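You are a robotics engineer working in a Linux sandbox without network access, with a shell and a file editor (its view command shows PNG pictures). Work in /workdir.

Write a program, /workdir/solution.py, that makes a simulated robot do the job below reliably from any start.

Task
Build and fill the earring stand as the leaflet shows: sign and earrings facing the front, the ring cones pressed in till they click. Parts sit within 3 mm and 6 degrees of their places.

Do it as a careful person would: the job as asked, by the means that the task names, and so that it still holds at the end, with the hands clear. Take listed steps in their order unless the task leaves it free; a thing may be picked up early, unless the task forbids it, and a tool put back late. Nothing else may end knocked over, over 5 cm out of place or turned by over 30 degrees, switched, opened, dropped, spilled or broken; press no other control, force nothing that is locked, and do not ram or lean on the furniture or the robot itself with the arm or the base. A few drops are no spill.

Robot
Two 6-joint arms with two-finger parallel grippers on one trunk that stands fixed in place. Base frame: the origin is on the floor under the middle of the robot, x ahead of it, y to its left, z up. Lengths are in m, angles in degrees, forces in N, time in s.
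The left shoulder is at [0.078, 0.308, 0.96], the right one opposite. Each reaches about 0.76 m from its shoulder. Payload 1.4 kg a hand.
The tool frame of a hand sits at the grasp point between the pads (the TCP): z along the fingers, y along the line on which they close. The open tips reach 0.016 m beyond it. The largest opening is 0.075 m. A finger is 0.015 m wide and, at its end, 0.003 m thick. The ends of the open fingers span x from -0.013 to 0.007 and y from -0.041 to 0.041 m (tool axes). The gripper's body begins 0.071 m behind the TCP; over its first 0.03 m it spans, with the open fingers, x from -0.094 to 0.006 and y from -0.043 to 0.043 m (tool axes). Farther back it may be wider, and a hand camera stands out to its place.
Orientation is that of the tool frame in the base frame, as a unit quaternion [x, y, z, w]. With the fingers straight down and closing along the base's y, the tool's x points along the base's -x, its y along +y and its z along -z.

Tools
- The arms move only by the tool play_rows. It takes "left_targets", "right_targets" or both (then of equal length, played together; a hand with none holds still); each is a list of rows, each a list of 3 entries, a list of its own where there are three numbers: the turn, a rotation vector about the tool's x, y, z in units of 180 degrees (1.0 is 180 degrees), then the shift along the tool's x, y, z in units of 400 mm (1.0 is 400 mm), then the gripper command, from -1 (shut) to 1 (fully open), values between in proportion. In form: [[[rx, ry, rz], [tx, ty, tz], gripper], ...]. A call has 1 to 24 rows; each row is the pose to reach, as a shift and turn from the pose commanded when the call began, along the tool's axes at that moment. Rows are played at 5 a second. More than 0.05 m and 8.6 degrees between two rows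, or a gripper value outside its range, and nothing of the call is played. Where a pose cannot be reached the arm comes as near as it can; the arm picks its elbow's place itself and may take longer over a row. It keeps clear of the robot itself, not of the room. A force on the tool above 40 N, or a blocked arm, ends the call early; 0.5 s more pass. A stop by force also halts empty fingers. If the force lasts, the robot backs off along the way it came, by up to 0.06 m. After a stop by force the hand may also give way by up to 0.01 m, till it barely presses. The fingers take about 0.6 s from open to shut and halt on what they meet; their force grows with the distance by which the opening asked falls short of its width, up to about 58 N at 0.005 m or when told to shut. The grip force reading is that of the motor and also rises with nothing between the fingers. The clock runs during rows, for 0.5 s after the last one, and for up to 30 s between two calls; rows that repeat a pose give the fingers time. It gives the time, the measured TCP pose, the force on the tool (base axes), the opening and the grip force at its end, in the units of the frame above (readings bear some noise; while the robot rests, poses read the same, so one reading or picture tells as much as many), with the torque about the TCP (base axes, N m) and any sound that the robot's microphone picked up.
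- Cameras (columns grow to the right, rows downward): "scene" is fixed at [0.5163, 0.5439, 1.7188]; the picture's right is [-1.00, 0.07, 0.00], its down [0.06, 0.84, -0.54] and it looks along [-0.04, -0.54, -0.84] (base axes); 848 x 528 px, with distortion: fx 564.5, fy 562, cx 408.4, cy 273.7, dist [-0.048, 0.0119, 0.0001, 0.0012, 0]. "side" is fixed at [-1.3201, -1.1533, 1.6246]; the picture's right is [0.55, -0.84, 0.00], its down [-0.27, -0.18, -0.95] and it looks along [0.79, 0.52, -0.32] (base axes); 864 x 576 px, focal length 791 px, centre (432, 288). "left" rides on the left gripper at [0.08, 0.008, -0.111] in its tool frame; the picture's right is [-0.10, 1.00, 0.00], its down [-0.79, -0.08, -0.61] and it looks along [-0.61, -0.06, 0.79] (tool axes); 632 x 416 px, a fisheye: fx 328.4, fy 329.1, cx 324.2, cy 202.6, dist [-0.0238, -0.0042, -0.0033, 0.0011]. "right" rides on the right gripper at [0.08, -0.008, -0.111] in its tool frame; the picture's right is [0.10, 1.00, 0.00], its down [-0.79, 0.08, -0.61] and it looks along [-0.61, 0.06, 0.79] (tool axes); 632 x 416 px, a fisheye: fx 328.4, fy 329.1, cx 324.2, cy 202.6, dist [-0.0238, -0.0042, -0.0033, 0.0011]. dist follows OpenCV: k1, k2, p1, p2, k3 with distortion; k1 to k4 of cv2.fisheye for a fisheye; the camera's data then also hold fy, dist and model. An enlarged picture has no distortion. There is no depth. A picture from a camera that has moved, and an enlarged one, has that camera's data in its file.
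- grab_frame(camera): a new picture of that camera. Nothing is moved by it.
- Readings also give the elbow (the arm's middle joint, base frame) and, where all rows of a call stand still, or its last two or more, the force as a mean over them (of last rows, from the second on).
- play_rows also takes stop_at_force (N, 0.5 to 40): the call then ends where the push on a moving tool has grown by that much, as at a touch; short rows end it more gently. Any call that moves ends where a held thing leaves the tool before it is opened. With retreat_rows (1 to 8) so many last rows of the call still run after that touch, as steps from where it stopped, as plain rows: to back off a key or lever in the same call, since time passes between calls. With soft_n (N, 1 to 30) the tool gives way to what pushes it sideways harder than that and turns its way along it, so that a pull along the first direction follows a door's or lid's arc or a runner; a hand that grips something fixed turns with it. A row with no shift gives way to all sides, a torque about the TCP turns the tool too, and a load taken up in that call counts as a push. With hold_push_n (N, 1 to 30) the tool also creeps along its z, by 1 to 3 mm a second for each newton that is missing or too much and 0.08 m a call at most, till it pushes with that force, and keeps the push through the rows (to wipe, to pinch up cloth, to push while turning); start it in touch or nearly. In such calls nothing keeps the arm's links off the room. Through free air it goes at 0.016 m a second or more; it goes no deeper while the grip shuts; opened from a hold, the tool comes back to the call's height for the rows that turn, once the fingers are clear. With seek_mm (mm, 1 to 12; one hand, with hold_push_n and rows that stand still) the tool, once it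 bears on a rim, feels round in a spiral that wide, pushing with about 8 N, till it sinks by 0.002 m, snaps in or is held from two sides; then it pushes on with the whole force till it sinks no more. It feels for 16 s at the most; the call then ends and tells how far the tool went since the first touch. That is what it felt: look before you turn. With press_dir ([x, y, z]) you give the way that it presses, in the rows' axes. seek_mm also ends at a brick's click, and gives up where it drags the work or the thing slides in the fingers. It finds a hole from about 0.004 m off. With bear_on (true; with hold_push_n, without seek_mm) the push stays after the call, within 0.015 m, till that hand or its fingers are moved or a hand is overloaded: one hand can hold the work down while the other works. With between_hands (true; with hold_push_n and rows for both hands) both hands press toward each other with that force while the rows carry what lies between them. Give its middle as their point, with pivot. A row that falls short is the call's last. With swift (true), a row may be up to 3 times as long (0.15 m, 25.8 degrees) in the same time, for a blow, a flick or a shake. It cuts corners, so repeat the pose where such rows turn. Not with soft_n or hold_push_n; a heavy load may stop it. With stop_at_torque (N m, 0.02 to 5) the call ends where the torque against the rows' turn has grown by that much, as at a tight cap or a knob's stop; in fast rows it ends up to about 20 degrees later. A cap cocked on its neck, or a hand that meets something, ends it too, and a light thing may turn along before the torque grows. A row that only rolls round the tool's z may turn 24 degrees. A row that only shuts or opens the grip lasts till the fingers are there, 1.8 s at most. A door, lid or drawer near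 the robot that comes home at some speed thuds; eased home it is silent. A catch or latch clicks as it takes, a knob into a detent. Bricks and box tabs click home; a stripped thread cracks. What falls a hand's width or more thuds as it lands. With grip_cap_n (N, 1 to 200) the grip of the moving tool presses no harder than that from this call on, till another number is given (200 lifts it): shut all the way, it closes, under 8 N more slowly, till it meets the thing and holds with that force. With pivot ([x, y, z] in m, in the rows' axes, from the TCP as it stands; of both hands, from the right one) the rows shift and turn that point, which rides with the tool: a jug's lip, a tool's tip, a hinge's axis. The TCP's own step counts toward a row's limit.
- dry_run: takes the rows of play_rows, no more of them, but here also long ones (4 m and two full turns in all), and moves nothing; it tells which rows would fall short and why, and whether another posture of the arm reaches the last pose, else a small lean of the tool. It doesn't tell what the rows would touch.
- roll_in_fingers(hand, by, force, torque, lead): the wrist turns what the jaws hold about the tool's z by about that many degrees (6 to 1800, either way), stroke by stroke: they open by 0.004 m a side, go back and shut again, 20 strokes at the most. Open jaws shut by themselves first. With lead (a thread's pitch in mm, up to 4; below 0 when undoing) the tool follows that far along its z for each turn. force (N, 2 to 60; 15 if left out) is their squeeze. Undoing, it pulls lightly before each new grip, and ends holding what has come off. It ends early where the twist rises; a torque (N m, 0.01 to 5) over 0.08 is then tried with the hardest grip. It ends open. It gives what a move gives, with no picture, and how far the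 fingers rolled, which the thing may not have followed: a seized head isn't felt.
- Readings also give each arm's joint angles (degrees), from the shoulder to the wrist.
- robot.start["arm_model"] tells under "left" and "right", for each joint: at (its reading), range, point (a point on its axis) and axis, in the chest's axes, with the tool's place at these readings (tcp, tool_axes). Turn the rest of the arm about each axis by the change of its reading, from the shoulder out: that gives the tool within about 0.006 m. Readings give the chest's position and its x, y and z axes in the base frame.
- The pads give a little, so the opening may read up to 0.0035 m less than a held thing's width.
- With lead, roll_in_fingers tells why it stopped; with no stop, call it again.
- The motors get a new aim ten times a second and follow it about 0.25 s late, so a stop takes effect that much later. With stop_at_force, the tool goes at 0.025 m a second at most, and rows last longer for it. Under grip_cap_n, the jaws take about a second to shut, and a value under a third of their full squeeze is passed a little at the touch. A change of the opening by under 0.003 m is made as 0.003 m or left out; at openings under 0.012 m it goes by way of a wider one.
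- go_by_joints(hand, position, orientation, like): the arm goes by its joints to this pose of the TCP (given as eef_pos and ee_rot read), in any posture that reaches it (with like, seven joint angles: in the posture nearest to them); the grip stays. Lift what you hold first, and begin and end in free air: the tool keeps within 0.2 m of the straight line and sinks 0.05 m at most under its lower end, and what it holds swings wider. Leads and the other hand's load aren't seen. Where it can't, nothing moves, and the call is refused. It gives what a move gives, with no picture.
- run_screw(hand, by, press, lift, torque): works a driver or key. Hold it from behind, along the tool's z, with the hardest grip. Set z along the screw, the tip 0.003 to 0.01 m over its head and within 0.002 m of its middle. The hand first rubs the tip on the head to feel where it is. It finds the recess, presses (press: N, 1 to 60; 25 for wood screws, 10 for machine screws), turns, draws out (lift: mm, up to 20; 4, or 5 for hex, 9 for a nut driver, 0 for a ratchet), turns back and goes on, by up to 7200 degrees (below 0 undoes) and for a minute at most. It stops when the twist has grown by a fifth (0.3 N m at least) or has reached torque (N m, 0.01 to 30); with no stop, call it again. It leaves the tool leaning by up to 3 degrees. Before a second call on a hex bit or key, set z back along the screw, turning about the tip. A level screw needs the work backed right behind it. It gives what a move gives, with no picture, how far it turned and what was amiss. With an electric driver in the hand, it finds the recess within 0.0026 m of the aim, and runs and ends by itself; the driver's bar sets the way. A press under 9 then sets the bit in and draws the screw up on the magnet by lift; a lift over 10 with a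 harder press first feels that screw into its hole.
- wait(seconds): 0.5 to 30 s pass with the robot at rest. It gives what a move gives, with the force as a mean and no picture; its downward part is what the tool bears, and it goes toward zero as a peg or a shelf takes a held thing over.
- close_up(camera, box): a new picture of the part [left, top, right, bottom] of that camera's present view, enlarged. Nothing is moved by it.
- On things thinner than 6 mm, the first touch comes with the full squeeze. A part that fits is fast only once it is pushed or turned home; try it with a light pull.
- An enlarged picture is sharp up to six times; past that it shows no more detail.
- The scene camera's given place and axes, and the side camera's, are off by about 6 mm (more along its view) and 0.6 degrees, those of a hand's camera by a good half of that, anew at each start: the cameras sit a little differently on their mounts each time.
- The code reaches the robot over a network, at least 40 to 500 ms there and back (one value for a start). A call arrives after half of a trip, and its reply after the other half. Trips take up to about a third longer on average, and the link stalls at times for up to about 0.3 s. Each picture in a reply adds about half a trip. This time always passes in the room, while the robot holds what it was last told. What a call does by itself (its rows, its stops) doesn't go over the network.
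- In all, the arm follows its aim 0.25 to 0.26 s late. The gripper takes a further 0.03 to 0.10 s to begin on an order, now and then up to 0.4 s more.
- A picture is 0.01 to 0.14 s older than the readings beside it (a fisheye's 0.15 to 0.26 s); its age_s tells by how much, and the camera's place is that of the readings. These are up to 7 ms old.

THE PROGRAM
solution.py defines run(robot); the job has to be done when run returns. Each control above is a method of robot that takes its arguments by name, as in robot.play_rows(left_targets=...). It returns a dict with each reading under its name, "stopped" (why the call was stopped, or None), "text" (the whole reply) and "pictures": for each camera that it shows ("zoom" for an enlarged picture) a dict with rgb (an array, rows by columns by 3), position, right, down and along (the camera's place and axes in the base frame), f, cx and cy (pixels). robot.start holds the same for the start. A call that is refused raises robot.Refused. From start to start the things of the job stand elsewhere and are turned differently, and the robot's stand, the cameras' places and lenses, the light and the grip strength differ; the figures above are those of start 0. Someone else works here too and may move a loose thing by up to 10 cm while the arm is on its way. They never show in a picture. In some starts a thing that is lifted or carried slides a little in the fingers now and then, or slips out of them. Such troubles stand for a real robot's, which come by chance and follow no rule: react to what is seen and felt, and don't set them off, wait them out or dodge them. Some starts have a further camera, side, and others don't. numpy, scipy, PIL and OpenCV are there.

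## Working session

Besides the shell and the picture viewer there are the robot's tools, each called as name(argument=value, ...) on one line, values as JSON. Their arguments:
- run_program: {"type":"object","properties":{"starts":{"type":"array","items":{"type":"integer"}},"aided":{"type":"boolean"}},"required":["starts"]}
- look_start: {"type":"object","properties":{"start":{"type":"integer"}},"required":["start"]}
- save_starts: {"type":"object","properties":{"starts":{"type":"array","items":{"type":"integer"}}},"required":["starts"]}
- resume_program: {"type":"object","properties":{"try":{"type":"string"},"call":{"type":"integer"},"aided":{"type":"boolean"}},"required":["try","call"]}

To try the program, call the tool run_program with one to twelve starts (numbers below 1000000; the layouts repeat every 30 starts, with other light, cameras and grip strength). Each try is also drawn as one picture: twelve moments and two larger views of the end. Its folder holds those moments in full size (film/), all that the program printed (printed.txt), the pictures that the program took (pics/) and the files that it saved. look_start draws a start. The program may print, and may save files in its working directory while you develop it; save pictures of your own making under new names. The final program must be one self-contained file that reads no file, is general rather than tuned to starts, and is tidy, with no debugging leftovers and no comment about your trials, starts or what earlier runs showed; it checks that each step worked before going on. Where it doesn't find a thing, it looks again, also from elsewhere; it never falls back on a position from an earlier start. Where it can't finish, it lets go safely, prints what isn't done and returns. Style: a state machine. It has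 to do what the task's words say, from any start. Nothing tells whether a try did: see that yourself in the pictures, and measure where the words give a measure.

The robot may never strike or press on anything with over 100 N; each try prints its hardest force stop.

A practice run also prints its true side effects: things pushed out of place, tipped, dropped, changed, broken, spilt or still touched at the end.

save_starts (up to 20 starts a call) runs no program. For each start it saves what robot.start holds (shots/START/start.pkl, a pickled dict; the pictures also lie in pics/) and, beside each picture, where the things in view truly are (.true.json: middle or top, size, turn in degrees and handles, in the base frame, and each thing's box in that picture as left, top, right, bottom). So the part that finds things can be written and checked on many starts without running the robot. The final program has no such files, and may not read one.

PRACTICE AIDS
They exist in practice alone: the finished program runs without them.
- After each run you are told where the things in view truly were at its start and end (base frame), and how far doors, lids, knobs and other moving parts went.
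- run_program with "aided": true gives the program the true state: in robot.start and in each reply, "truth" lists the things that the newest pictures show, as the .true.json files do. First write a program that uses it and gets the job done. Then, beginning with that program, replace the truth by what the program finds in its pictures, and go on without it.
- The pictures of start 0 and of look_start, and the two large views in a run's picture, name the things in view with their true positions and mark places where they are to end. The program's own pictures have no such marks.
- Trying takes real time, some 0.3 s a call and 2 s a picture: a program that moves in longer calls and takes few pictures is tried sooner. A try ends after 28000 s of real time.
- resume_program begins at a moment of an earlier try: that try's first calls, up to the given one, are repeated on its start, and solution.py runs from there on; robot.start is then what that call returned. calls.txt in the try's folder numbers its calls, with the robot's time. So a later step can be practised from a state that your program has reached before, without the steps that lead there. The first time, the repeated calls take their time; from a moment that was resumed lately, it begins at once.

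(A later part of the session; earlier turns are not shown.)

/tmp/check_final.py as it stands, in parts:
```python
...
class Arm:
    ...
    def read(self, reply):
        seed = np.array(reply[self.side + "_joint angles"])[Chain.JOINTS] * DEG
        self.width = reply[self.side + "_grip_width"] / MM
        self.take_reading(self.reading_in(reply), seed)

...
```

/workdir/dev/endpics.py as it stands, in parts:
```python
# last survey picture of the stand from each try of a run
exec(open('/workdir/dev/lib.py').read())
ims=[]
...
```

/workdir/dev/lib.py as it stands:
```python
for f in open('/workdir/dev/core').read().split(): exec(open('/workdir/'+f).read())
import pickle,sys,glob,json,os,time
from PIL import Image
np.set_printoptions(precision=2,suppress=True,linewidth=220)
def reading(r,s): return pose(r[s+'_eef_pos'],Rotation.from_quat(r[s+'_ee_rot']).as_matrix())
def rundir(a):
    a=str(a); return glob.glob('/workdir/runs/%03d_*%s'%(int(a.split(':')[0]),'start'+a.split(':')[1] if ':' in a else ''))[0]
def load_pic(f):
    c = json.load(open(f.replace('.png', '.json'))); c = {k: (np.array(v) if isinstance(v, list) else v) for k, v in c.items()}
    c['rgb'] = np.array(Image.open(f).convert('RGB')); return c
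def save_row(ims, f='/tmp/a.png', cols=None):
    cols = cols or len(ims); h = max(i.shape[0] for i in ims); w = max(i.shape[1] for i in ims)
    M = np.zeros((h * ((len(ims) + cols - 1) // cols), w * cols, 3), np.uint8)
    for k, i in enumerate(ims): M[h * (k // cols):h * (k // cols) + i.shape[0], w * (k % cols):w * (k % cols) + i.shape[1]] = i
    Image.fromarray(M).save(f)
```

```bash
cd /workdir; cat src/f_job.py | tail -n +421
```

```text
        if part.kind.rests:
            detours += [(place, 0, self.park) for _, place in bench.free_places(part, bench.base)]
        for self.place, force, state in detours + direct if self.regrip else direct + detours:
            if bench.can_set(arm, self.place, force):
                return state
        return self.hand_over if places else self.put_down

    def begin(self, part, places, then):
        """Sets out to take a part to one of some places, if need be by a detour; None if no grip serves."""
        bench, kind = self.bench, part.kind
        for arm in self.arms:
            if arm.load is part:
                return self.go_on(arm, places, then)
        choice = bench.choose_grip(self.arms, part, places, kind.grips)
        if choice is None and kind is RAIL_KIND:
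            choice = bench.choose_grip(self.arms, part, bench.free_places(part, bench.base), kind.grips)
            then = self.park
        if choice is None:
            choice = bench.choose_grip(self.arms, part, bench.meeting_places(part), kind.spare_grips)
            then = self.plan
        if choice is None:
            return None
        self.part, self.then, (self.arm, self.grip, self.place) = part, then, choice
        self.hands.note("===== %s %s %s %s" % (self.then.__name__, part.name, self.arm.side, self.grip.frame[:3, 2]), np.r_[self.place[:3, 3], self.grip.frame[:3, 3] / MM * DEG])
        return self.fetch

    def bring_base(self):
        """Clears the base's way of rails, then draws it to where the arms can work on it."""
        bench, place = self.bench, self.working_place()
        lane = Body(Shape().solid((-110, -140, -30), (200, 140, 30)), place)
        held = [arm.load for arm in self.arms if arm.load]
        rails = [rail for rail in bench.rails
                 if lane.shape.distance(apply(inv(place) @ rail.frame, RAIL.points), MM) < 0]
        for rail in held or rails:
            state = self.begin(rail, bench.free_places(rail, lane), self.park)
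            if state:
                return state
        state = not rails and self.begin(bench.base, [(0, place)], self.draw_base)
        if not state:
            for rail in rails:
                bench.lose(rail)
            raise Trouble("the base cannot be drawn nearer")
        return state

    def plan(self):
        """Chooses the next part and its way, in the leaflet's order."""
        bench, held = self.bench, [arm.load for arm in self.arms if arm.load]
        self.plans += 1
        if self.plans > 3 * self.PATIENCE:
            return self.give_up
        begun = any(seat.part for seat in self.seats) or any(part.kind is not RAIL_KIND for part in held)
        if not begun and bench.base.frame[0, 3] > self.working_place()[0, 3] + 20 * MM:
            return self.bring_base
        empty = [seat for seat in self.seats if seat.part is None]
        if not empty:
            return self.finish if self.inspected else self.inspect
        self.inspected = False
        spare = [part for part in bench.parts if all(seat.part is not part for seat in self.seats)]
        if held:
            empty = [seat for seat in empty if seat.takes(held[0]) and self.is_ready(seat)]
            if not empty:
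                return self.begin(held[0], [], None)
        seat = self.seat = empty[0]
        place = self.support_of(seat).frame @ seat.local
        for part in held or sorted(spare, key=lambda part: gap(part.frame, place)[0] > 30 * MM):
            state = seat.takes(part) and self.begin(part, [(0, place)], self.fit_in)
            if state:
                return state
        for part in filter(seat.takes, spare):
            bench.lose(part)
        raise Trouble(f"no grip serves for the {seat.name}")

    def put_down(self):
        for arm in self.arms:
            if arm.load:
                self.hands.lay_aside(arm)
        return self.survey

    def fetch(self):
        self.regrip = False
        self.hands.seize(self.arm, self.part, self.grip)
        if self.part is not self.bench.base:
            self.hands.lift(self.arm)
        return self.then

    def hand_over(self):
        """The other hand takes the part: with a grip for its place if it can, else just to hold it out again."""
        bench, part = self.bench, self.part
        giver, taker = self.arm, self.arms[1 - self.arms.index(self.arm)]
        self.hands.make_way_for(giver)
        for wishes in ((self.places, part.kind.grips), (bench.meeting_places(part), part.kind.spare_grips)):
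            meeting = bench.choose_meeting(giver, taker, *wishes)
            if meeting is not None:
                break
        else:
            raise Trouble(f"the {part.name} sits badly in the hand")
        bench.travel(giver, meeting)
        choice = bench.choose_grip([taker], part, *wishes, reserve=3)
        if choice is None:
            raise Trouble(f"the {taker.side} hand cannot take the {part.name} over")
        self.hands.note("===== take %s" % choice[1].frame[:3, 2], np.r_[meeting[:3, 3], choice[1].frame[:3, 3] / MM * DEG])
        self.hands.pass_over(giver, taker, choice[1])
        return self.plan

    def restock(self):
        """Puts a part that sits badly in the hand back into the stock, to be gripped anew."""
        self.hands.seat_load(self.arm, lambda: self.place, {})
        self.hands.release(self.arm, self.bench.tray)
        self.part.rest_on(self.bench.tray, self.place)
        self.bench.confirm(self.bench.look(self.arm, self.place[:3, 3], {self.part: RESTING}), self.part)
        return self.plan

    def park(self):
        """Sets a part down; a place where that does not work is shunned from then on."""
        self.bench.shunned.append(self.place)
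        self.hands.set_down(self.arm, self.place)
        self.bench.shunned.pop()
        self.bench.confirm(self.bench.look(self.arm, self.part.frame[:3, 3], {self.part: RESTING}), self.part)
        return self.plan

    def draw_base(self):
        self.hands.draw(self.arm, self.place)
        self.hands.note("base", difference(self.bench.base.frame, self.place))
        return self.plan

    def fit_in(self):
        arm, part, support = self.arm, self.part, self.support_of(self.seat)

        def seat():
            return support.frame @ self.seat.local

        doubts = {self.bench.base: RESTING / 2}
        doubts.update({other.part: SEATED for other in self.seats if other.part and other.kind is CHEEK_KIND})
        doubts.setdefault(support, SEATED)
        part.berths.append((support, self.seat.local))
        arm.heard = ""
        self.hands.seat_load(arm, seat, doubts)
        if part.kind.snap and not self.hands.click_in(arm, seat()):
            raise Trouble(f"the {self.seat.name} does not click")
        self.hands.release(arm, support)
        part.local = self.seat.local
        self.bench.confirm(self.bench.look(arm, part.frame[:3, 3], {**doubts, part: RESTING}), part)
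        if not self.sits_well(self.seat, part):
            raise Moved(f"the {self.seat.name} does not sit well")
        self.seat.part = part
        filled = sum(seat.part is not None for seat in self.seats)
        if filled > self.most_filled:
            self.most_filled, self.troubles, self.plans = filled, 0, 0
        return self.plan

    def inspect(self):
        self.inspected = True
        return self.survey

    def ease_off(self, arm):
        """Takes a hand off whatever it touches; a part that is no longer in its fingers has to be found again."""
        arm.slack = np.zeros(6)
        arm.relax()
        if arm.load is self.bench.base:
            self.hands.release(arm, self.bench.tray)
        elif arm.load and arm.width < arm.held_width / 2:
            self.bench.lose(arm.load)
            arm.load = None
        if arm.load is None and arm.opening == 0:
            arm.set_grip(arm.width + 10)
        if arm.load is None and gap(*(hand.tool for hand in self.arms))[0] < 250 * MM:
            self.hands.draw_back(arm)

    def recover(self):
        for arm in self.arms:
            self.ease_off(arm)
        return self.survey if all(len(arm.sights) for arm in self.arms) else self.calibrate

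    def give_up(self):
        for arm in sorted(self.arms, key=lambda arm: arm.load is not None):
            try:
                self.ease_off(arm)
                if arm.load:
                    self.hands.lay_aside(arm)
                self.hands.go_home(arm)
            except self.faults as trouble:
                print(f"give_up: {trouble}")
        empty = [seat.name for seat in self.seats if seat.part is None]
        print("Not done: " + (", ".join(empty) or "the last check") + ".")

    def finish(self):
        for arm in self.arms:
            self.hands.go_home(arm)
        print("The earring stand is built and filled.")
```

```bash
cd /workdir; head -330 src/e_bench.py
```

```text
# ---------------------------------------------------------------- the parts and the bench


Grip = namedtuple("Grip", "cost frame width room up")
Sweep = namedtuple("Sweep", "way offset beyond tilt drop")


@dataclass(eq=False)
class Kind:
    """A sort of part: how it is gripped, and how it is worked into its seat (mm, N, degrees)."""

    name: str
    shape: Shape
    grips: list
    hover: float                # the height from which the fingers come down on it
    spare_grips: list = ()      # grips that serve only to hold it out to the other hand
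    tint: tuple = None          # its colour against the tray's grey felt
    rests: tuple = ()           # turns in which it can lie on level ground
    yaws: tuple = (0,)          # turns that leave it looking the same
    squeeze: float = 200
    depth: float = 0            # how far it sinks into its seat
    toe: tuple = (0, 0, 0)      # the point that feels for the seat
    ends: tuple = ((0, 0, 0),)  # points that must be down when it is home
    slack: float = 2.0          # by how much they may be up when it is let go
    ledge: float = 8.0          # how far beside its seat the toe is safe from falling off
    down: float = 2.5
    sideways: float = 3.0
    sweeps: tuple = ()
    snap: float = 0             # the hardest push for a part that has to click
    pivot: float = 0.3          # how far it tends to turn in the fingers when it is pressed in

    def opening(self, width):
        """How far the fingers open to let go."""
        return width + 2 * self.grips[0].room

    @property
    def tactics(self):
        """The sweeps, and their mirror image for another try."""
        return [self.sweeps, tuple(sweep._replace(way=sweep.way * (1, -1, 1)) for sweep in self.sweeps)]

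    def staged(self, shift, sweeps):
        """A pose in the seat's frame: the toe is shifted, and the part has the tilts of some sweeps."""
        toe = np.array(self.toe) * MM
        turn = sum((np.cross(EZ, sweep.way) * sweep.tilt * DEG for sweep in sweeps), np.zeros(3))
        return pose(toe + shift * MM, rot(turn)) @ pose(-toe)

    def heights(self, frame):
        """How high the ends are when the part has a pose in its seat's frame."""
        return apply(frame, np.array(self.ends) * MM)[:, 2] / MM - np.array(self.ends)[:, 2]

    def offset(self, sweeps):
        """Where the toe touches down beside the seat."""
        return self.depth * EZ - sum(sweep.way * sweep.offset for sweep in sweeps)


def grips(width, room, options, rest=np.eye(3)):
    """Grips from above on a part that is turned as it rests, with so much room beside each open finger.

    Each option is a cost, a place, a yaw and a lean."""
    return [Grip(cost, pose(rotation=rest.T) @ at(*place, hand_turn(yaw, lean)), width, room, rest[2])
            for cost, place, yaw, lean in options]


def rail_grips(room, places, heights, cost=0):
    return grips(16, room, [(cost + abs(lean - 20) / 10 + abs(y) / 15 + (z - 21) * 1.2, (0, y, z), yaw, lean)
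                            for yaw, y, z, lean in product((-90, 90), places, heights, (5, 20, 30, 40))])


BASE_KIND = Kind(
    "base", BASE,
    grips(23.7, 1.7, [(abs(lean - 25) / 10, (-10, side * 113.15, 8), 0, lean)
                      for side in (-1, 1) for lean in (25, 35, 45)]),
    hover=16, rests=(turned(0),))
CHEEK_KIND = Kind(
    "cheek", CHEEK,
    grips(6, 9, [(abs(lean - 42) / 6 + abs(x - 64) / 10, (x, 0, 36), 0, lean)
                 for x in (56, 64, 72) for lean in (42, 50, 58)]),
    spare_grips=grips(6, 9, [(abs(lean - 70) / 20, (129, 0, 85), 180, lean) for lean in (55, 70, 85)]),
    hover=40, depth=TAB_DEPTH, toe=(104, 0, -TAB_DEPTH), ends=((24, 0, 0), (104, 0, 0)), slack=6.5,
    sweeps=(Sweep(EY, 3, 0, 6, 6), Sweep(EX, 3.5, 0, 4, 6)))
RAIL_KIND = Kind(
    "rail", RAIL,
    rail_grips(6, (0, -20, 20, -40, 40), (21, 25, 28.5)) + rail_grips(2, (0, -40, 40), (28,), cost=20),
    spare_grips=rail_grips(6, (-80, 80, -100, 100), (21, 25)) + grips(
        22, 6, [(abs(lean - 10) / 10 + abs(abs(y) - 70) / 15, (11, y, 12), yaw, lean)
                for y, yaw, lean in product((-55, -70, -82, 55, 70, 82), (-90, 90), (10, 25))], turned(90, EY)),
    hover=32, tint=(0.23, -0.19, -0.08), rests=(turned(0), turned(90, EY), turned(180, EY)), yaws=(0, 180),
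    depth=STEP_NOTCH + RAIL_NOTCH, ends=((0, -CHEEK_Y, 0), (0, CHEEK_Y, 0)), slack=2.8, down=3.5,
    sweeps=(Sweep(-EX, 3, 0, 4, 6), Sweep(EY, 4, 9, 0, 5)))
SIGN_KIND = Kind(
    "sign", SIGN,
    grips(5, 8, [(abs(lean - 40) / 10 + 3 * (lean > 60) + abs(y - 45) / 15, (0, y, 36), -90, lean)
                 for y in (30, 45, 60, 75) for lean in (30, 40, 50, 56, 64)]),
    spare_grips=grips(5, 8, [(abs(lean - 40) / 10, (0, y, 33), 90, lean) for y in (-50, -70) for lean in (25, 40, 55)]),
    hover=36, depth=FORK_DEPTH + SIGN_NOTCH, ends=((0, -CHEEK_Y, 0), (0, CHEEK_Y, 0)), slack=5, down=3,
    sideways=2.3, sweeps=(Sweep(-EX, 3, 0, 7, 18), Sweep(EY, 4, 28, 0, 9)))
CARD_KIND = Kind(
    "card", CARD,
    grips(44, 4.5, [(abs(lean - 42) / 10 + (z - 35) / 4, (-4, 0, z), 0, lean)
                    for z in (35, 41, 47) for lean in (42, 50, 58)]),
    hover=40, squeeze=15, depth=CARD_DEPTH, slack=5.5, ledge=4.3, down=1.5, sideways=1.5,
    sweeps=(Sweep(EX, 3.5, 0, 8, 6),), pivot=2)
CONE_KIND = Kind(
    "ring cone", CONE,
    grips(26, 5, [(abs(lean - 35) / 10 + abs(yaw) / 60, turned(yaw) @ (1 - lean / 5, 0, 20), yaw, lean)
                  for yaw in range(-75, 76, 15) for lean in (25, 32, 39, 46)]),
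    hover=40, yaws=(0, 30, -30, 60, -60), depth=PEG, toe=(0, 0, -PEG), slack=4, down=3, sideways=2.5,
    sweeps=(Sweep(EY, 4, 0, 17, 4),), snap=22)

RESTING = spread((1.0, 1.0, 0.3), (0.4, 0.4, 0.5))
ASKEW = spread((1.5, 1.5, 1.5), (0.7, 2.0, 0.7))
OFFERED = spread((4, 4, 4), (1.2, 1.2, 1.2))
SEATED = spread((0.3, 0.3, 0.3), (0.8, 0.5, 0.2))
IN_HAND = spread((1.0, 0.3, 1.0), (0.5, 0.7, 0.5))
SLID = spread((5, 0.3, 5), (0.4, 4, 0.4))


class Part(Body):
    def __init__(self, kind, local, parent):
        super().__init__(kind.shape, local, parent)
        self.kind, self.name, self.colour = kind, kind.name, None
        self.berths = [(parent, local)]  # where it has been or was to go

    def rest_on(self, parent, frame):
        self.parent, self.local = parent, inv(parent.frame) @ frame


class Bench:
    """What is known of the things on the table, and the looks and moves that depend on it."""

    WAYS = (0, 0), (40, 0), (80, 0), (120, 0), (160, 0), (60, 90), (200, 0), (130, 90), (250, 0), (220, 90)

    def __init__(self, kit, arms):
        self.arms = arms
        tray = self.tray = Body(TRAY, kit)
        self.furniture = [Body(TABLE, np.eye(4), tray), Body(TRUNK, np.eye(4))]
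        self.base = Part(BASE_KIND, at(z=BASE_HEIGHT), tray)
        self.cheeks = [Part(CHEEK_KIND, at(-59, y, HOLDER_HEIGHT), tray) for y in (190, 245)]
        self.cones = [Part(CONE_KIND, at(x, 300, HOLDER_HEIGHT), tray) for x in (-22, 48)]
        self.sign = Part(SIGN_KIND, at(-2, 355, 3.5, turned(90)), tray)
        self.cards = [Part(CARD_KIND, at(x, y, 3), tray) for x in STRIPS_X for y in STRIPS_Y]
        self.rails = [Part(RAIL_KIND, np.eye(4), tray) for _ in range(3)]
        self.kit = [self.base, self.sign] + self.cheeks + self.cones + self.cards + self.rails
        self.lost, self.shunned = list(self.rails), []
        for rail in self.rails:
            rail.berths.clear()

    @classmethod
    def seen_in(cls, view, arms):
        """The bench as a picture of the whole table shows it; None if it does not show the kit."""
        sight = Sight([view], Body(None, view.frame), no_screen)
        finder = Finder(sight, at(z=TABLE_HEIGHT + TRAY_HEIGHT), ((250, 750), (-600, 600)))
        for _, kit in finder.best(top_edges(TRAY, np.eye(4)), np.arange(-8, 8.1, 0.5), 2):
            bench, sight.camera.local = cls(kit, arms), view.frame
            doubts = {sight.camera: spread((6, 6, 10), (0.6, 0.6, 0.6)), bench.tray: spread((15, 15, 3), (0, 0, 1.5))}
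            share, count = Fit([sight], bench.bodies, doubts, starts=400).agreement()
            if share > 0.45 and count > 150:
                return bench
        return None

    @property
    def parts(self):
        return [part for part in self.kit if part not in self.lost]

    @property
    def bodies(self):
        return [self.tray] + self.parts

    def lose(self, part):
        """Strikes a part, and all that it carries, off the list of known things."""
        missing = [other for other in self.parts if part in other.lineage()]
        for other in missing:
            if self.tray in other.lineage():
                other.berths.append((other.parent, other.local))
        part.rest_on(self.tray, part.frame)
        self.lost += sorted(missing, key=lambda other: len(other.lineage()))

    def other_hands(self, arm):
        """The other hand as an obstacle while it holds something; an empty one makes way."""
        return [other.body for other in self.arms if other is not arm and other.load]

    def clearance(self, points, without=None, limit=25.0, arm=None):
        """How near (mm) the points come to anything on the table, or to anything in an arm's way."""
        bodies = self.bodies + self.furniture + (self.other_hands(arm) if arm else [])
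        return min(body.shape.distance(apply(inv(body.frame), points), limit * MM)
                   for body in bodies if body is not without) / MM

    @staticmethod
    def hand_points(opening, load=None, grip=None):
        points = [PALM_POINTS, finger_points(round(opening))]
        return np.concatenate(points + ([] if load is None else [apply(inv(grip), load.shape.points)]))

    def room_for(self, arm, part, tool, opening, force=0.0, up=EZ):
        """By how many mm or degrees the open hand is clear of things and of its joints' ends, at a pose and over it."""
        angles, margin = arm.posture(tool)
        room = min(margin, arm.posture(shifted(tool, max(part.kind.hover, part.kind.depth + 20) * MM * up))[1]) - 3
        points = self.hand_points(opening)
        if room > 0:
            pressing = arm.chain.forward(angles + arm.yielding(angles, tool[:3, 3], -force * EZ))
            room = min(room, TRUNK.distance(apply(pressing, points), 25 * MM) / MM - 3)
        for height in (0, 15, 30, 45):
            if room > 0:
                free = self.clearance(apply(shifted(tool, height * MM * up), points), part, arm=arm)
                room = min(room, free + 2 * (height == 0))
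        return room

    def can_set(self, arm, place, force):
        """Whether a hand can press its load, as it holds it, into a place and let it go there."""
        part, grip = arm.load, arm.grip_pose()
        usual = any(gap(grip, other.frame)[0] < 32 * MM for other in part.kind.grips)
        return (usual and abs(grip[2, 1]) < 0.3 and grip[2, 2] < -0.3
                and self.room_for(arm, part, place @ grip, part.kind.opening(arm.width + 1), force) > 0)

    def room_to_enter(self, arm, part, place, grip, width, sweeps):
        """By how many mm or degrees the hand is clear when it sets a part down tilted beside a seat."""
        tool = place @ part.kind.staged(part.kind.offset(sweeps), sweeps) @ grip
        return min(self.clearance(apply(tool, self.hand_points(width)), part) + 2, arm.posture(raised(tool, 12))[1])

    def choose_grip(self, arms, part, places, choices, reserve=0.0):
        """The arm, grip and place (out of some, each with a cost) that serve best for moving a part; None if none."""
        def stretch(arm, frame):
            return max(0.0, (1 if arm.side == "right" else -1) * frame[1, 3] - 0.05) * 20

        options = [(grip.cost + cost + abs(yaw) % 180 / 90 + stretch(arm, part.frame) + stretch(arm, place),
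                    arm, yaw, grip, place) for yaw in part.kind.yaws for grip in choices
                   if part.frame[2, :3] @ turned(yaw) @ grip.up > 0.6 for cost, place in places for arm in arms]
        best, rooms = (math.inf, None), {}

        def room(arm, tool, opening, force, up):
            key = arm, tool.round(6).tobytes(), opening
            if key not in rooms:
                rooms[key] = self.room_for(arm, part, tool, opening, force, up)
            return rooms[key]

        for cost, arm, yaw, grip, place in sorted(options, key=lambda option: option[0]):
            if cost >= best[0]:
                break
            start = part.frame @ at(rotation=turned(yaw))
            least = room(arm, start @ grip.frame, grip.width + 2 * grip.room, 0, start[:3, :3] @ grip.up) - reserve
            if least > 1:
                least = min(least, room(arm, place @ grip.frame, part.kind.opening(grip.width), part.kind.snap, EZ))
            if least > 1:
                entry = max(self.room_to_enter(arm, part, place, grip.frame, grip.width, sweeps)
                            for sweeps in part.kind.tactics)
                least = min(least, entry, part.shape.distance(apply(grip.frame, PALM_POINTS), 25 * MM) / MM)
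            if least > 1:
                best = min(best, (cost + max(0, 20 / least - 3), (arm, yaw, grip, place)), key=lambda pair: pair[0])
        if best[1] is None:
            return None
        arm, yaw, grip, place = best[1]
        part.local = part.local @ at(rotation=turned(yaw))
        return arm, grip, place

    def meeting_places(self, part):
        """Poses in the air, each with a cost, in which one hand can hold a part out to the other."""
        middle = pose(-np.mean(part.shape.bounds, 0))
        tilts = [(0, EY)] + list(product((-40, -20, 20, 40), (EX, EY)))
        return [(abs(tilt[0]) / 45 + abs(y) / 100 + abs(x - 380) / 50,
                 at(x, y, 950, turned(yaw) @ turned(*tilt)) @ middle)
                for x, y, yaw, tilt in product((340, 380, 420), (-70, 0, 70), range(0, 360, 45), tilts)]

    def choose_meeting(self, giver, taker, places, choices):
        """The giver's pose in which the taker can grip the load for one of some places; None if there is none."""
        part, grip, camera = giver.load, giver.grip_pose(), giver.camera.local
        tools = [(cost, place @ grip, giver.posture(place @ grip)[1]) for cost, place in self.meeting_places(part)]
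        tools = [(cost + 60 / margin, tool) for cost, tool, margin in tools if margin > 8]
        try:
            for _, tool in sorted(tools, key=lambda pair: pair[0])[:100]:
                giver.camera.local = tool @ giver.mount
                points = apply(tool, self.hand_points(giver.width, part, grip))
                if self.clearance(points, part) > 24 and self.choose_grip([taker], part, places, choices, reserve=6):
                    return tool
        finally:
            giver.camera.local = camera
        return None

    def ground(self, points):
        """The height, in the tray's frame, of the level surface under all of the points; None if there is none."""
        x, y, _ = (apply(inv(self.tray.frame), points) / MM).T
        if x.min() > -204 and x.max() < 119 and np.abs(y).max() < 397:
            return 0.0
        if x.min() > -225 and x.max() < 150 and np.abs(y).min() > 410 and np.abs(y).max() < 510:
            return -TRAY_HEIGHT
        return None

    def free_places(self, part, keep_off):
        """Places where a part can stand clear of all else and of a body, the handiest ones first."""
        places = []
        for x, y, yaw in np.ndindex(10, 41, 4):
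            place = self.tray.frame @ at(-190 + 15 * x, -500 + 25 * y, 0, turned(45 * yaw))
            points = apply(place, part.shape.points[::5])
            ground = self.ground(points)
            if ground is None or keep_off.shape.distance(apply(inv(keep_off.frame), points), 20 * MM) < 20 * MM:
                continue
            room = self.clearance(points * [1, 1, 0] + raised(place, ground + 29)[2, 3] * EZ, part, 30)
            if room > 17 and all(gap(place, other)[0] > 60 * MM for other in self.shunned):
                reach = math.hypot(place[0, 3] - 0.36, (abs(place[1, 3]) - 0.25) / 2)
                places.append((min(yaw, 4 - yaw) + 60 / room + 15 * reach, raised(place, ground)))
        return sorted(places, key=lambda pair: pair[0])[:60]

    def free_stock(self, part):
        """The empty slots or holes in the stock that take a part just as its seat does."""
        kin = [other for other in self.cheeks + self.cones + self.cards if other.kind is part.kind]
        places = [self.tray.frame @ other.berths[0][1] for other in kin]
        taken = [other.frame for other in kin if other is not part]
        return [place for place in places if all(gap(place, frame)[0] > 15 * MM for frame in taken)]

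    def spots_for(self, arm):
        """Poses in which a hand's load, turned as it is, just touches the tray with room around it; the best first."""
        part, grip = arm.load, arm.grip_pose()
        rest = laid_down(part.shape, part.frame[:3, :3])
        points, places = self.hand_points(arm.width + 15, part, grip), []
        for x, y, yaw in product(range(-180, 60, 20), range(-380, 381, 20), (0, 45, -45, 90, -90)):
            place = self.tray.frame @ at(x, y, 0, turned(yaw)) @ rest
            if self.ground(apply(place, part.shape.points[::5])) == 0 and arm.posture(place @ grip)[1] > 5:
                if self.clearance(apply(raised(place @ grip, 12), points), part, 14) > 10:
                    shadow = apply(place, part.shape.points[::5]) * [1, 1, 0] + raised(self.tray.frame, 50)[2, 3] * EZ
                    room = self.clearance(shadow, part, 50)
                    places.append((abs(yaw) / 45 + gap(place, part.frame)[0] / 0.1 - room / 3, place))
        return [place for _, place in sorted(places, key=lambda pair: pair[0])]

    def route(self, arm, start, goal, top, back):
        """Joint readings along a way that rises to a height, draws back, crosses over and comes down."""
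        ends = []
        for tool in (start, goal):
            rise = max(0.0, top - tool[2, 3]) / MM
            frames = [raised(tool, height) for height in np.linspace(0, rise, int(rise / 30) + 2)]
            ends.append(frames + [shifted(frames[-1], -back * MM * EX)])
```

```bash
cd /workdir; tail -n +331 src/e_bench.py
```

```text
        low, high = arm.chain.limits + np.array([[2.0], [-2.0]]) * DEG
        corners = np.clip([arm.angles] + [arm.posture(tool)[0] for tool in ends[0][1:] + ends[1][::-1]], low, high)
        frames = [arm.chain.forward(angles) for angles in corners]
        lengths = np.cumsum([0] + [(gap(a, b) / (MM, DEG / 5)).max() + 1e-6 for a, b in zip(frames, frames[1:])])
        marks = lengths[-1] * (1 - np.cos(np.linspace(0, math.pi, int(lengths[-1] / 22) + 4))) / 2
        return np.column_stack([np.interp(marks, lengths, joint) for joint in corners.T])

    def travel(self, arm, goal, opening=None):
        """Takes the hand and its load to a pose by the lowest way that is clear."""
        start = arm.tool
        points = self.hand_points(max(arm.opening, opening or 0), arm.load, arm.load and arm.grip_pose())
        at_ends = [self.clearance(apply(tool, points), arm.load, arm=arm) for tool in (start, goal)]
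        lowest, best = min(start[2, 3], goal[2, 3]), (-math.inf, None)
        for lift, back in self.WAYS:
            path, spare = self.route(arm, start, goal, lowest + lift * MM, back), 0.0
            for angles in np.concatenate([path, (path[1:] + path[:-1]) / 2]):
                tool = arm.chain.forward(angles + arm.offset(angles))
                wanted = min(22, *(room - 2 + gap(tool, end)[0] / MM / 8 for room, end in zip(at_ends, (start, goal))))
                spare = min(spare, self.clearance(apply(tool, points), arm.load, arm=arm) - wanted)
                if spare < best[0]:
                    break
            best = max(best, (spare, path), key=lambda pair: pair[0])
            if spare >= 0:
                break
        arm.play(best[1][1:] + arm.slack, opening)
        arm.anchor()

    def fit_sight(self, arm, sight, doubts):
        """The best fit of a sight, with the doubts widened as far as need be, and its weakest agreement."""
        camera_doubt, best = arm.camera_doubt(), None
        for scale in (1, 3, 8):
            widened = {arm.camera: camera_doubt * min(scale, 1.5), **{body: scale * doubts[body] for body in doubts}}
            fit = Fit([sight], self.bodies, widened, self.other_hands(arm), starts=1500 * min(scale, 4))
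            weakest = min((share for share, count in map(fit.agreement, [None, *doubts]) if count > 12), default=0.0)
            if best is None or weakest > best[0] + 0.06:
                best = weakest, fit, fit.state
            fit.undo()
            if best[0] > (0.72 if scale == 1 and doubts else 0.5):
                break
        return best

    def look(self, arm, focus, doubts=None):
        """Fits the hand camera's place, and the given bodies' within their doubts, to new pictures."""
        for enough in (0.6, 0.0):
            sight = Sight(arm.pictures(focus), arm.camera, hand_screen(inv(arm.mount), arm.width), arm.grey)
            weakest, fit, state = self.fit_sight(arm, sight, doubts or {})
            if weakest >= enough:
                break
        if fit.agreement()[0] < 0.3:
            raise Trouble("the hand camera's picture does not match the bench")
        fit.place(state)
        arm.learn()
        return fit

    def colour_credit(self, sights, part, frame):
        """From 0 to 1: how well the pictures have a part's colour where it would be in a pose."""
        if part.kind.tint is None:
            return 1.0
        core = apply(frame, (part.shape.points[::3] + np.mean(part.shape.bounds, 0)) / 2)
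        colours = np.concatenate([colours_at(sight, core, self.resting(part)) - sight.grey for sight in sights])
        return min(1.0, likeness(colours, part.kind.tint).mean() / 0.6) ** 3 if len(colours) else 1.0

    def confirm(self, fit, part):
        """Gives a part up for lost if the pictures do not show it where they should; the base is left to a review."""
        share, count = fit.agreement(part)
        if share < 0.3 and count > 30:
            if part is not self.base:
                self.lose(part)
            raise Trouble(f"the {part.name} is not where it was")

    def resting(self, without=None):
        """The bodies that are not in a hand."""
        return [body for body in self.bodies if self.tray in body.lineage() and without not in body.lineage()]

    def refit(self, sights, part, doubt):
        """Fits one part, with all that it carries, to pictures whose cameras are known."""
        carried_along = [body for body in self.bodies if part in body.lineage()]
        return Fit(sights, carried_along, {part: doubt}, self.resting(part), starts=400)

    def try_pose(self, sights, part, frame, doubt, starts=1500):
        """Fits a stand-in for a part, with all that it carries, around a pose. Gives the fit and the pose found."""
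        probe = Body(part.shape, frame)
        riders = [Body(other.shape, inv(part.frame) @ other.frame, probe)
                  for other in self.kit if part in other.lineage()[1:]]
        return Fit(sights, [probe] + riders, {probe: doubt}, self.resting(part), starts=starts), probe.frame

    def apart(self, kind, frame):
        """From 0 to 1: how well a pose keeps off the parts of a kind, whose edges it might borrow in a picture."""
        middles = apply(frame, np.mean(kind.shape.boxes, 1))
        distances = [part.shape.distance(apply(inv(part.frame), middles), 25 * MM)
                     for part in self.parts if part.kind is kind]
        return max(0.0, min(distances, default=25 * MM)) / (25 * MM)

    def guesses(self, sight, part, region, count):
        """Where a picture has such a part's outline in a region of the tray's frame: level frames and poses on them."""
        finder = Finder(sight, self.tray.frame, region, self.resting(part), part.kind.tint)
        for rest in (laid_down(part.shape, rotation) for rotation in part.kind.rests):
            edges, half_turn = top_edges(part.shape, rest), 180 in part.kind.yaws
            for score, place in finder.best(edges, range(0, 180 if half_turn else 360, 2), count):
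                if score > 0.12 * length_of(edges):
                    yield place, rest
                    if half_turn and abs(rest[2, 2]) < 0.5:
                        yield place @ at(rotation=turned(180)), rest

    def search(self, sights, part, regions, count):
        """Poses in which the pictures show such a part, each with its evidence, the best one first."""
        found = []
        for sight, region in zip(sights, regions):
            for (level, rest), askew in product(self.guesses(sight, part, region, count), (0, 1)):
                ray = apply(inv(level), sight.camera.frame[:3, 3])
                doubt = spread((2 + askew, 2, 1), (1 + 3 * askew, 1 + 8 * askew, 1))
                doubt = np.column_stack([doubt, np.r_[ray / ray[2] * 8 * MM, 0, 0, 0]])
                fit, frame = self.try_pose(sights, part, level @ rest, carried(doubt, rest), 400 + 800 * askew)
                if fit.convincing and -3 < self.clearance(apply(frame, part.shape.points), part) < 6:
                    found.append((fit.evidence * (1 - 0.1 * askew) * self.colour_credit(sights, part, frame), frame))
        return sorted(found, key=lambda pair: -pair[0])

    def search_nearby(self, sight, part):
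        """Makes sure that a loose part is where it is thought to be, and not a little aside or on another side."""
        middle = apply(part.local, np.mean(part.shape.bounds, 0)) / MM
        found = self.search([sight], part, [[(value - 120, value + 120) for value in middle[:2]]], 1)
        own = self.refit([sight], part, RESTING).evidence * self.colour_credit([sight], part, part.frame)
        evidence, frame = found[0] if found else (0.0, part.frame)
        self.note("nearby %.0f" % own, evidence, part, None)
        shift = math.dist(*(apply(place, np.mean(part.shape.bounds, 0)) for place in (frame, part.frame))) / MM
        otherwise = evidence > 1.1 * own + 4 and (shift > 4 or frame[:3, 2] @ part.frame[:3, 2] < 0.9)
        if otherwise:
            part.rest_on(self.tray, frame)
        if max(own, evidence) < 8 or (otherwise and shift > 15):
            self.lose(part)
            raise Trouble(f"the {part.name} is not where it was")
        if otherwise:
            raise Moved(f"the {part.name} lies otherwise than it did")

    def search_hand(self, sight, arm, far):
        """Finds the load again after it has slid or turned between the fingers, from where it was last seen clearly."""
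        part, before = arm.load, arm.load.local
        down, trials = -arm.tool[2, :3] * (1, 0, 1), []

        def fitted(doubt, starts):
            return Fit([sight], [part], {part: carried(doubt, inv(arm.grip_pose()))}, self.resting(), starts=starts)

        for angle, fall in product(range(-54, 55, 9), (0, 12, 24)) if far else [(0, 0)]:
            part.local = inv(arm.mount) @ at(*fall * down, turned(angle, EY)) @ arm.mount @ arm.last_seen
            fit = fitted(SLID, 400 if far else 1500)
            if part.shape.distance(apply(arm.grip_pose(), finger_points(0)), 4 * MM) < 4 * MM:
                trials.append((fit.evidence, part.local))
        part.local = before
        evidence, local = max(trials, key=lambda pair: pair[0], default=(0, before))
        own = fitted(IN_HAND / 4, 100)
        self.note("hand", evidence, Body(part.shape, inv(before) @ local), own)
        margin = min(0.1, 0.02 + (gap(before, local) / (MM, DEG)).sum() / 400) * own.agreement()[1]
        if evidence > max(own.evidence + margin, 0) + 4:
            part.local = local

    def review(self, sights, enough):
        """Checks every part against pictures from above, and looks for those that are not in their places."""
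        for part in self.resting()[1:]:
            if part not in self.lost:
                before, fit = part.local, self.refit(sights, part, 2 * RESTING)
                share, count = fit.agreement()
                self.note("review", share, part, fit)
                if count < 30 or share < 0.4 or gap(before, part.local)[0] < 2.5 * MM:
                    fit.undo()
                if count >= 30 and share < 0.4:
                    self.lose(part)
        middles = [apply(inv(self.tray.frame), sight.camera.frame[:3, 3])[1] / MM for sight in sights]
        regions = [((-250, 200), (max(y - 260, -600), min(y + 260, 600))) for y in middles]
        lying = {}
        for part in list(self.lost):
            if part.kind not in lying:
                count = 1 + sum(other.kind is part.kind for other in self.lost)
                lying[part.kind] = self.search(sights, part, regions, count) if part.kind.rests else []
            found = [(evidence, self.tray, frame) for evidence, frame in lying[part.kind]]
            found += self.in_berths(sights, part)
            found = [(evidence * self.apart(part.kind, frame), parent, frame) for evidence, parent, frame in found]
            evidence, parent, frame = max(found, key=lambda option: option[0], default=(0, None, None))
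            self.note("found?", evidence, part, None)
            if evidence > enough:
                part.rest_on(parent, frame)
                self.lost.remove(part)
                self.note("found", evidence, part, None)

    def in_berths(self, sights, part):
        """Evidence, support and pose for each earlier place of a part in which the pictures show it, maybe askew."""
        found = []
        for (parent, local), scale in product(part.berths[:1] + part.berths[1:][-3:], (1, 6)):
            if parent not in self.lost:
                doubt = scale * spread((0.7, 0.7, 0.5), (1.5, 1.5, 0.5))
                fit, frame = self.try_pose(sights, part, parent.frame @ local, doubt)
                self.note("berth " + part.name, scale, Body(part.shape, frame), fit)
                if fit.convincing:
                    credit = self.colour_credit(sights, part, frame) * (1.3 if scale == 1 else 1.0)
                    found.append((fit.evidence * credit, parent, frame))
        return found

    def check_side(self, sight, part):
        """Makes sure that a rail that was taken up from its side is held out with its slots on top."""
        before, middle = part.local, pose(np.mean(part.shape.bounds, 0))
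        evidence = []
        for local in (before @ middle @ at(rotation=turned(180, EY)) @ inv(middle), before):
            part.local = local
            evidence.append((Fit([sight], [part], {part: RESTING}, starts=400).evidence, local))
        part.local = max(evidence, key=lambda pair: pair[0])[1]
        self.note("side", evidence[0][0] - evidence[1][0], part, None)
        if part.local is not before:
            raise Moved(f"the {part.name} is held the other way up")

    def grey_in(self, sight):
        """The colour that the tray's felt has in a picture."""
        felt = np.array([(x, y, 0) for x in range(-195, -95, 10) for y in range(-390, 391, 10)]) * MM
        return np.median(colours_at(sight, apply(self.tray.frame, felt), self.bodies), 0)

    def read_colours(self, sight):
        """Tells the colour of each card whose face a picture shows."""
        face = np.array([(-1.2, y, z) for y in range(-18, 19, 3) for z in range(16, 55, 3)]) * MM
        for card in self.cards:
            if card.colour is None and card not in self.lost:
                colours = colours_at(sight, apply(card.frame, face), self.bodies) - sight.grey
                if len(colours) > 25 and np.ptp(np.median(colours, 0)) > 0.12:
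                    card.colour = ("red", "green", "blue")[np.median(colours, 0).argmax()]
```

```bash
cd /workdir; awk '$2>=1540' runs/043_start329/calls.txt | awk '{printf "%s@%s:%s  ", $1,$2,substr($4,1,5)} END{print ""}' | fold -w 220; ls runs/043_start329/pics | sort -n | grep png | tail -230 | tr '\n' ' '
```

```text
802@1545.5:play_  803@1545.7:grab_  804@1546.1:close  805@1549.5:play_  806@1551.0:play_  807@1552.8:play_  808@1554.5:play_  809@1556.4:play_  810@1558.8:play_  811@1559.0:grab_  812@1559.4:close  813@1562.7:play_  814@
1564.5:play_  815@1564.7:grab_  816@1565.1:close  817@1570.7:play_  818@1571.0:grab_  819@1571.3:close  820@1576.9:play_  821@1577.2:grab_  822@1577.5:close  823@1580.8:play_  824@1582.3:play_  825@1584.1:play_  826@1585
.8:play_  827@1587.6:play_  828@1590.0:play_  829@1590.2:grab_  830@1590.6:close  831@1593.4:play_  832@1595.1:play_  833@1596.7:play_  834@1596.9:grab_  835@1597.3:close  836@1598.4:grab_  837@1598.7:close  838@1602.0:p
lay_  839@1604.0:play_  840@1604.2:grab_  841@1604.5:close  842@1605.8:grab_  843@1606.2:close  844@1611.8:play_  845@1612.0:grab_  846@1612.4:close  847@1613.6:grab_  848@1613.9:close  849@1619.5:play_  850@1619.7:grab_
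  851@1620.1:close  852@1621.3:grab_  853@1621.7:close  854@1627.2:play_  855@1627.5:grab_  856@1627.8:close  857@1629.0:grab_  858@1629.3:close  859@1632.5:play_  860@1634.1:play_  861@1635.8:play_  862@1637.6:play_  86
3@1639.3:play_  864@1641.7:play_  865@1643.6:play_  866@1645.4:play_  867@1646.9:play_  868@1647.2:grab_  869@1647.5:close  870@1648.7:grab_  871@1649.0:close  872@1652.2:play_  873@1653.6:play_  874@1654.9:play_  875@16
60.9:play_  876@1661.8:play_  877@1662.1:grab_  878@1666.0:play_  879@1666.2:grab_  880@1666.7:grab_  881@1669.5:play_  882@1674.4:play_  883@1674.6:grab_  884@1675.1:grab_  885@1679.0:play_  886@1679.3:grab_  887@1695.1
:play_  888@1700.7:play_  889@1701.0:grab_  890@1704.5:play_  891@1704.7:grab_  892@1708.2:play_  893@1708.4:grab_  894@1711.5:play_  895@1717.2:play_  896@1717.4:grab_  897@1720.9:play_  898@1721.1:grab_  899@1724.6:pla
y_  900@1724.9:grab_  901@1758.7:play_  902@1761.1:play_  903@1762.4:play_  904@1764.2:play_  905@1766.3:play_  906@1768.9:play_  907@1771.9:play_  908@1776.0:play_  909@1776.2:grab_  910@1780.1:play_  911@1780.4:grab_  
912@1783.2:play_  913@1788.1:play_  914@1788.3:grab_  915@1792.2:play_  916@1792.5:grab_  917@1797.6:play_  918@1803.3:play_  919@1803.5:grab_  920@1803.9:close  921@1810.6:play_  922@1810.8:grab_  923@1811.2:close  924@
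1816.6:play_  925@1816.8:grab_  926@1817.2:close  927@1820.7:play_  928@1822.4:play_  929@1823.8:play_  930@1825.7:play_  931@1827.3:play_  932@1827.5:grab_  933@1827.8:close  934@1829.5:grab_  935@1829.8:close  936@1834
.6:play_  937@1834.8:grab_  938@1835.2:close  939@1837.0:grab_  940@1837.3:close  941@1843.4:play_  942@1843.6:grab_  943@1844.0:close  944@1845.7:grab_  945@1846.1:close  946@1849.9:play_  947@1851.2:play_  948@1852.6:p
lay_  949@1859.2:play_  950@1862.3:play_  951@1862.5:grab_  952@1866.5:play_  953@1866.7:grab_  954@1867.2:grab_  955@1870.1:play_  956@1874.9:play_  957@1875.2:grab_  958@1875.7:grab_  959@1879.5:play_  960@1879.8:grab_
  961@1881.0:grab_  962@1884.6:play_  963@1890.4:play_  964@1890.6:grab_  965@1891.1:grab_  966@1896.2:play_  967@1896.4:grab_  968@1897.0:grab_  969@1900.5:play_  970@1900.7:grab_  971@1903.7:play_  972@1909.4:play_  97
3@1909.7:grab_  974@1910.2:grab_  975@1913.7:play_  976@1913.9:grab_  977@1914.4:grab_  978@1918.7:play_  979@1918.9:grab_  980@1919.4:grab_  981@1950.8:play_  982@1952.2:play_  983@1955.2:play_  984@1959.8:play_  985@19
60.0:grab_  986@1963.8:play_  987@1964.0:grab_  988@1966.8:play_  989@1971.6:play_  990@1971.8:grab_  991@1975.6:play_  992@1975.9:grab_  993@1978.8:play_  994@1984.4:play_  995@1984.7:grab_  996@1987.7:play_  997@1987.9
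:grab_  998@1991.3:play_  999@1991.5:grab_  1000@1994.5:play_  1001@2000.1:play_  1002@2000.3:grab_  1003@2003.7:play_  1004@2004.0:grab_  1005@2007.4:play_  1006@2007.6:grab_  1007@2039.1:play_  1008@2040.4:play_  1009@
2043.4:play_  1010@2048.0:play_  1011@2048.3:grab_  1012@2052.1:play_  1013@2052.3:grab_  1014@2055.1:play_  1015@2059.9:play_  1016@2060.1:grab_  1017@2063.9:play_  1018@2064.1:grab_  1019@2066.9:play_  1020@2072.5:play
_  1021@2072.8:grab_  1022@2075.7:play_  1023@2076.0:grab_  1024@2079.4:play_  1025@2079.6:grab_  1026@2082.6:play_  1027@2088.3:play_  1028@2088.5:grab_  1029@2091.9:play_  1030@2092.2:grab_  1031@2095.5:play_  1032@209
5.8:grab_  1033@2127.2:play_  1034@2128.6:play_  1035@2131.6:play_  1036@2136.2:play_  1037@2136.4:grab_  1038@2140.2:play_  1039@2140.5:grab_  1040@2143.2:play_  1041@2148.1:play_  1042@2148.3:grab_  1043@2152.1:play_  
1044@2152.3:grab_  1045@2155.3:play_  1046@2160.9:play_  1047@2161.2:grab_  1048@2164.3:play_  1049@2164.6:grab_  1050@2168.0:play_  1051@2168.2:grab_  1052@2171.2:play_  1053@2176.8:play_  1054@2177.1:grab_  1055@2180.5
:play_  1056@2180.7:grab_  1057@2184.1:play_  1058@2184.3:grab_  1059@2215.8:play_  1060@2217.2:play_  1061@2220.1:play_  1062@2224.7:play_  1063@2225.0:grab_  1064@2228.8:play_  1065@2229.0:grab_  1066@2231.8:play_  106
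7@2236.6:play_  1068@2236.8:grab_  1069@2240.7:play_  1070@2240.9:grab_  1071@2243.9:play_  1072@2249.5:play_  1073@2249.7:grab_  1074@2252.9:play_  1075@2253.2:grab_  1076@2256.6:play_  1077@2256.8:grab_  1078@2259.8:pl
ay_  1079@2265.4:play_  1080@2265.7:grab_  1081@2269.1:play_  1082@2269.3:grab_  1083@2272.7:play_  1084@2272.9:grab_  1085@2304.4:play_  1086@2305.7:play_  1087@2308.7:play_  1088@2313.3:play_  1089@2313.6:grab_  1090@2
317.4:play_  1091@2317.6:grab_  1092@2320.4:play_  1093@2325.2:play_  1094@2325.4:grab_  1095@2329.2:play_  1096@2329.4:grab_  1097@2332.2:play_  1098@2337.8:play_  1099@2338.1:grab_  1100@2341.2:play_  1101@2341.5:grab_
  1102@2344.8:play_  1103@2345.1:grab_  1104@2348.1:play_  1105@2353.7:play_  1106@2353.9:grab_  1107@2357.3:play_  1108@2357.5:grab_  1109@2360.9:play_  1110@2361.1:grab_  1111@2392.6:play_  1112@2395.4:play_  1113@2396
.7:play_  1114@2405.7:play_  1115@2408.1:play_  1116@2409.4:play_  1117@2411.2:play_  1118@2413.1:play_  1119@2415.7:play_  1120@2420.5:play_  
643_right.png 644_zoom.png 646_right.png 647_zoom.png 658_right.png 659_zoom.png 663_right.png 664_zoom.png 667_right.png 668_zoom.png 670_right.png 671_zoom.png 677_right.png 678_zoom.png 681_right.png 682_zoom.png 684_right.png 685_zoom.png 686_right.png 687_zoom.png 698_right.png 699_zoom.png 700_right.png 701_zoom.png 705_right.png 706_zoom.png 709_right.png 710_zoom.png 712_right.png 713_zoom.png 719_right.png 720_zoom.png 723_right.png 724_zoom.png 726_right.png 727_zoom.png 728_right.png 729_zoom.png 740_right.png 741_zoom.png 742_right.png 743_zoom.png 747_right.png 748_zoom.png 750_right.png 751_zoom.png 753_right.png 754_zoom.png 760_right.png 761_zoom.png 764_right.png 765_zoom.png 767_right.png 768_zoom.png 769_right.png 770_zoom.png 781_right.png 782_zoom.png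 783_right.png 784_zoom.png 788_right.png 789_zoom.png 792_right.png 793_zoom.png 795_right.png 796_zoom.png 802_right.png 803_zoom.png 806_right.png 807_zoom.png 809_right.png 810_zoom.png 816_right.png 817_zoom.png 820_right.png 821_zoom.png 824_right.png 825_zoom.png 832_right.png 833_zoom.png 837_right.png 838_zoom.png 841_right.png 842_zoom.png 844_right.png 845_zoom.png 852_right.png 853_zoom.png 856_right.png 857_zoom.png 859_right.png 860_zoom.png 862_right.png 863_zoom.png 870_right.png 871_zoom.png 875_right.png 876_zoom.png 878_right.png 879_zoom.png 881_right.png 882_zoom.png 889_right.png 890_zoom.png 894_right.png 895_zoom.png 896_right.png 897_zoom.png 900_right.png 901_zoom.png 902_right.png 903_zoom.png 905_right.png 906_zoom.png 907_right.png 908_zoom.png 910_right.png 911_zoom.png 912_right.png 913_zoom.png 915_right.png 916_zoom.png 917_right.png 918_zoom.png 929_right.png 930_zoom.png 931_right.png 932_zoom.png 938_right.png 940_right.png 941_right.png 944_left.png 945_left.png 947_left.png 950_right.png 952_right.png 954_right.png 957_left.png 959_left.png 961_left.png 971_right.png 973_right.png 976_left.png 978_left.png 981_right.png 982_zoom.png 984_right.png 985_zoom.png 987_right.png 988_zoom.png 994_right.png 995_zoom.png 996_right.png 997_zoom.png 999_right.png 1000_zoom.png 1001_right.png 1002_zoom.png 1004_right.png 1005_zoom.png 1006_right.png 1007_zoom.png 1014_right.png 1016_right.png 1017_right.png 1020_left.png 1021_left.png 1023_left.png 1024_left.png 1027_right.png 1028_right.png 1030_right.png 1031_right.png 1033_right.png 1036_left.png 1037_left.png 1039_left.png 1040_left.png 1042_left.png 1043_left.png 1049_right.png 1051_right.png 1054_left.png 1056_left.png 1059_right.png 1061_right.png 1063_right.png 1066_left.png 1068_left.png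 1070_left.png 1075_right.png 1077_right.png 1081_left.png 1083_left.png 1086_right.png 1088_right.png 1090_right.png 1093_left.png 1095_left.png 1097_left.png 1102_right.png 1104_right.png 1107_left.png 1109_left.png 1112_right.png 1115_right.png 1117_right.png 1120_left.png 1122_left.png 1124_left.png 1129_right.png 1131_right.png 1134_left.png 1136_left.png 1139_right.png 1141_right.png 1143_right.png 1146_left.png 1148_left.png 1150_left.png 1156_right.png 1158_right.png 1161_left.png 1163_left.png 1166_right.png 1168_right.png 1170_right.png 1173_left.png 1175_left.png 1177_left.png 
```

```bash
cd /workdir; cat > dev/pp.py <<'EOF'
# pp.py RUN:START n1 n2 ... : montage of the program's pictures
exec(open('/workdir/dev/lib.py').read())
d=rundir(sys.argv[1]); ims=[]
for n in sys.argv[2:]:
    f=glob.glob(d+'/pics/%s_*.png'%n.zfill(3))[0]
    im=Image.open(f).convert('RGB'); im=np.array(im.resize((int(im.width*400/im.height),400)))
    im=np.ascontiguousarray(np.clip(255*(im/255)**0.7,0,255).astype(np.uint8))
    cv2.putText(im,n,(5,20),0,0.7,(255,255,0),2); ims.append(im)
save_row(ims,cols=4)
EOF
python3 dev/pp.py 43:329 876 879 882 890 895 897 901 906 911 916 930 932 982 985 988 995 997 1000 1005 1007
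```

```text
(no output)
```

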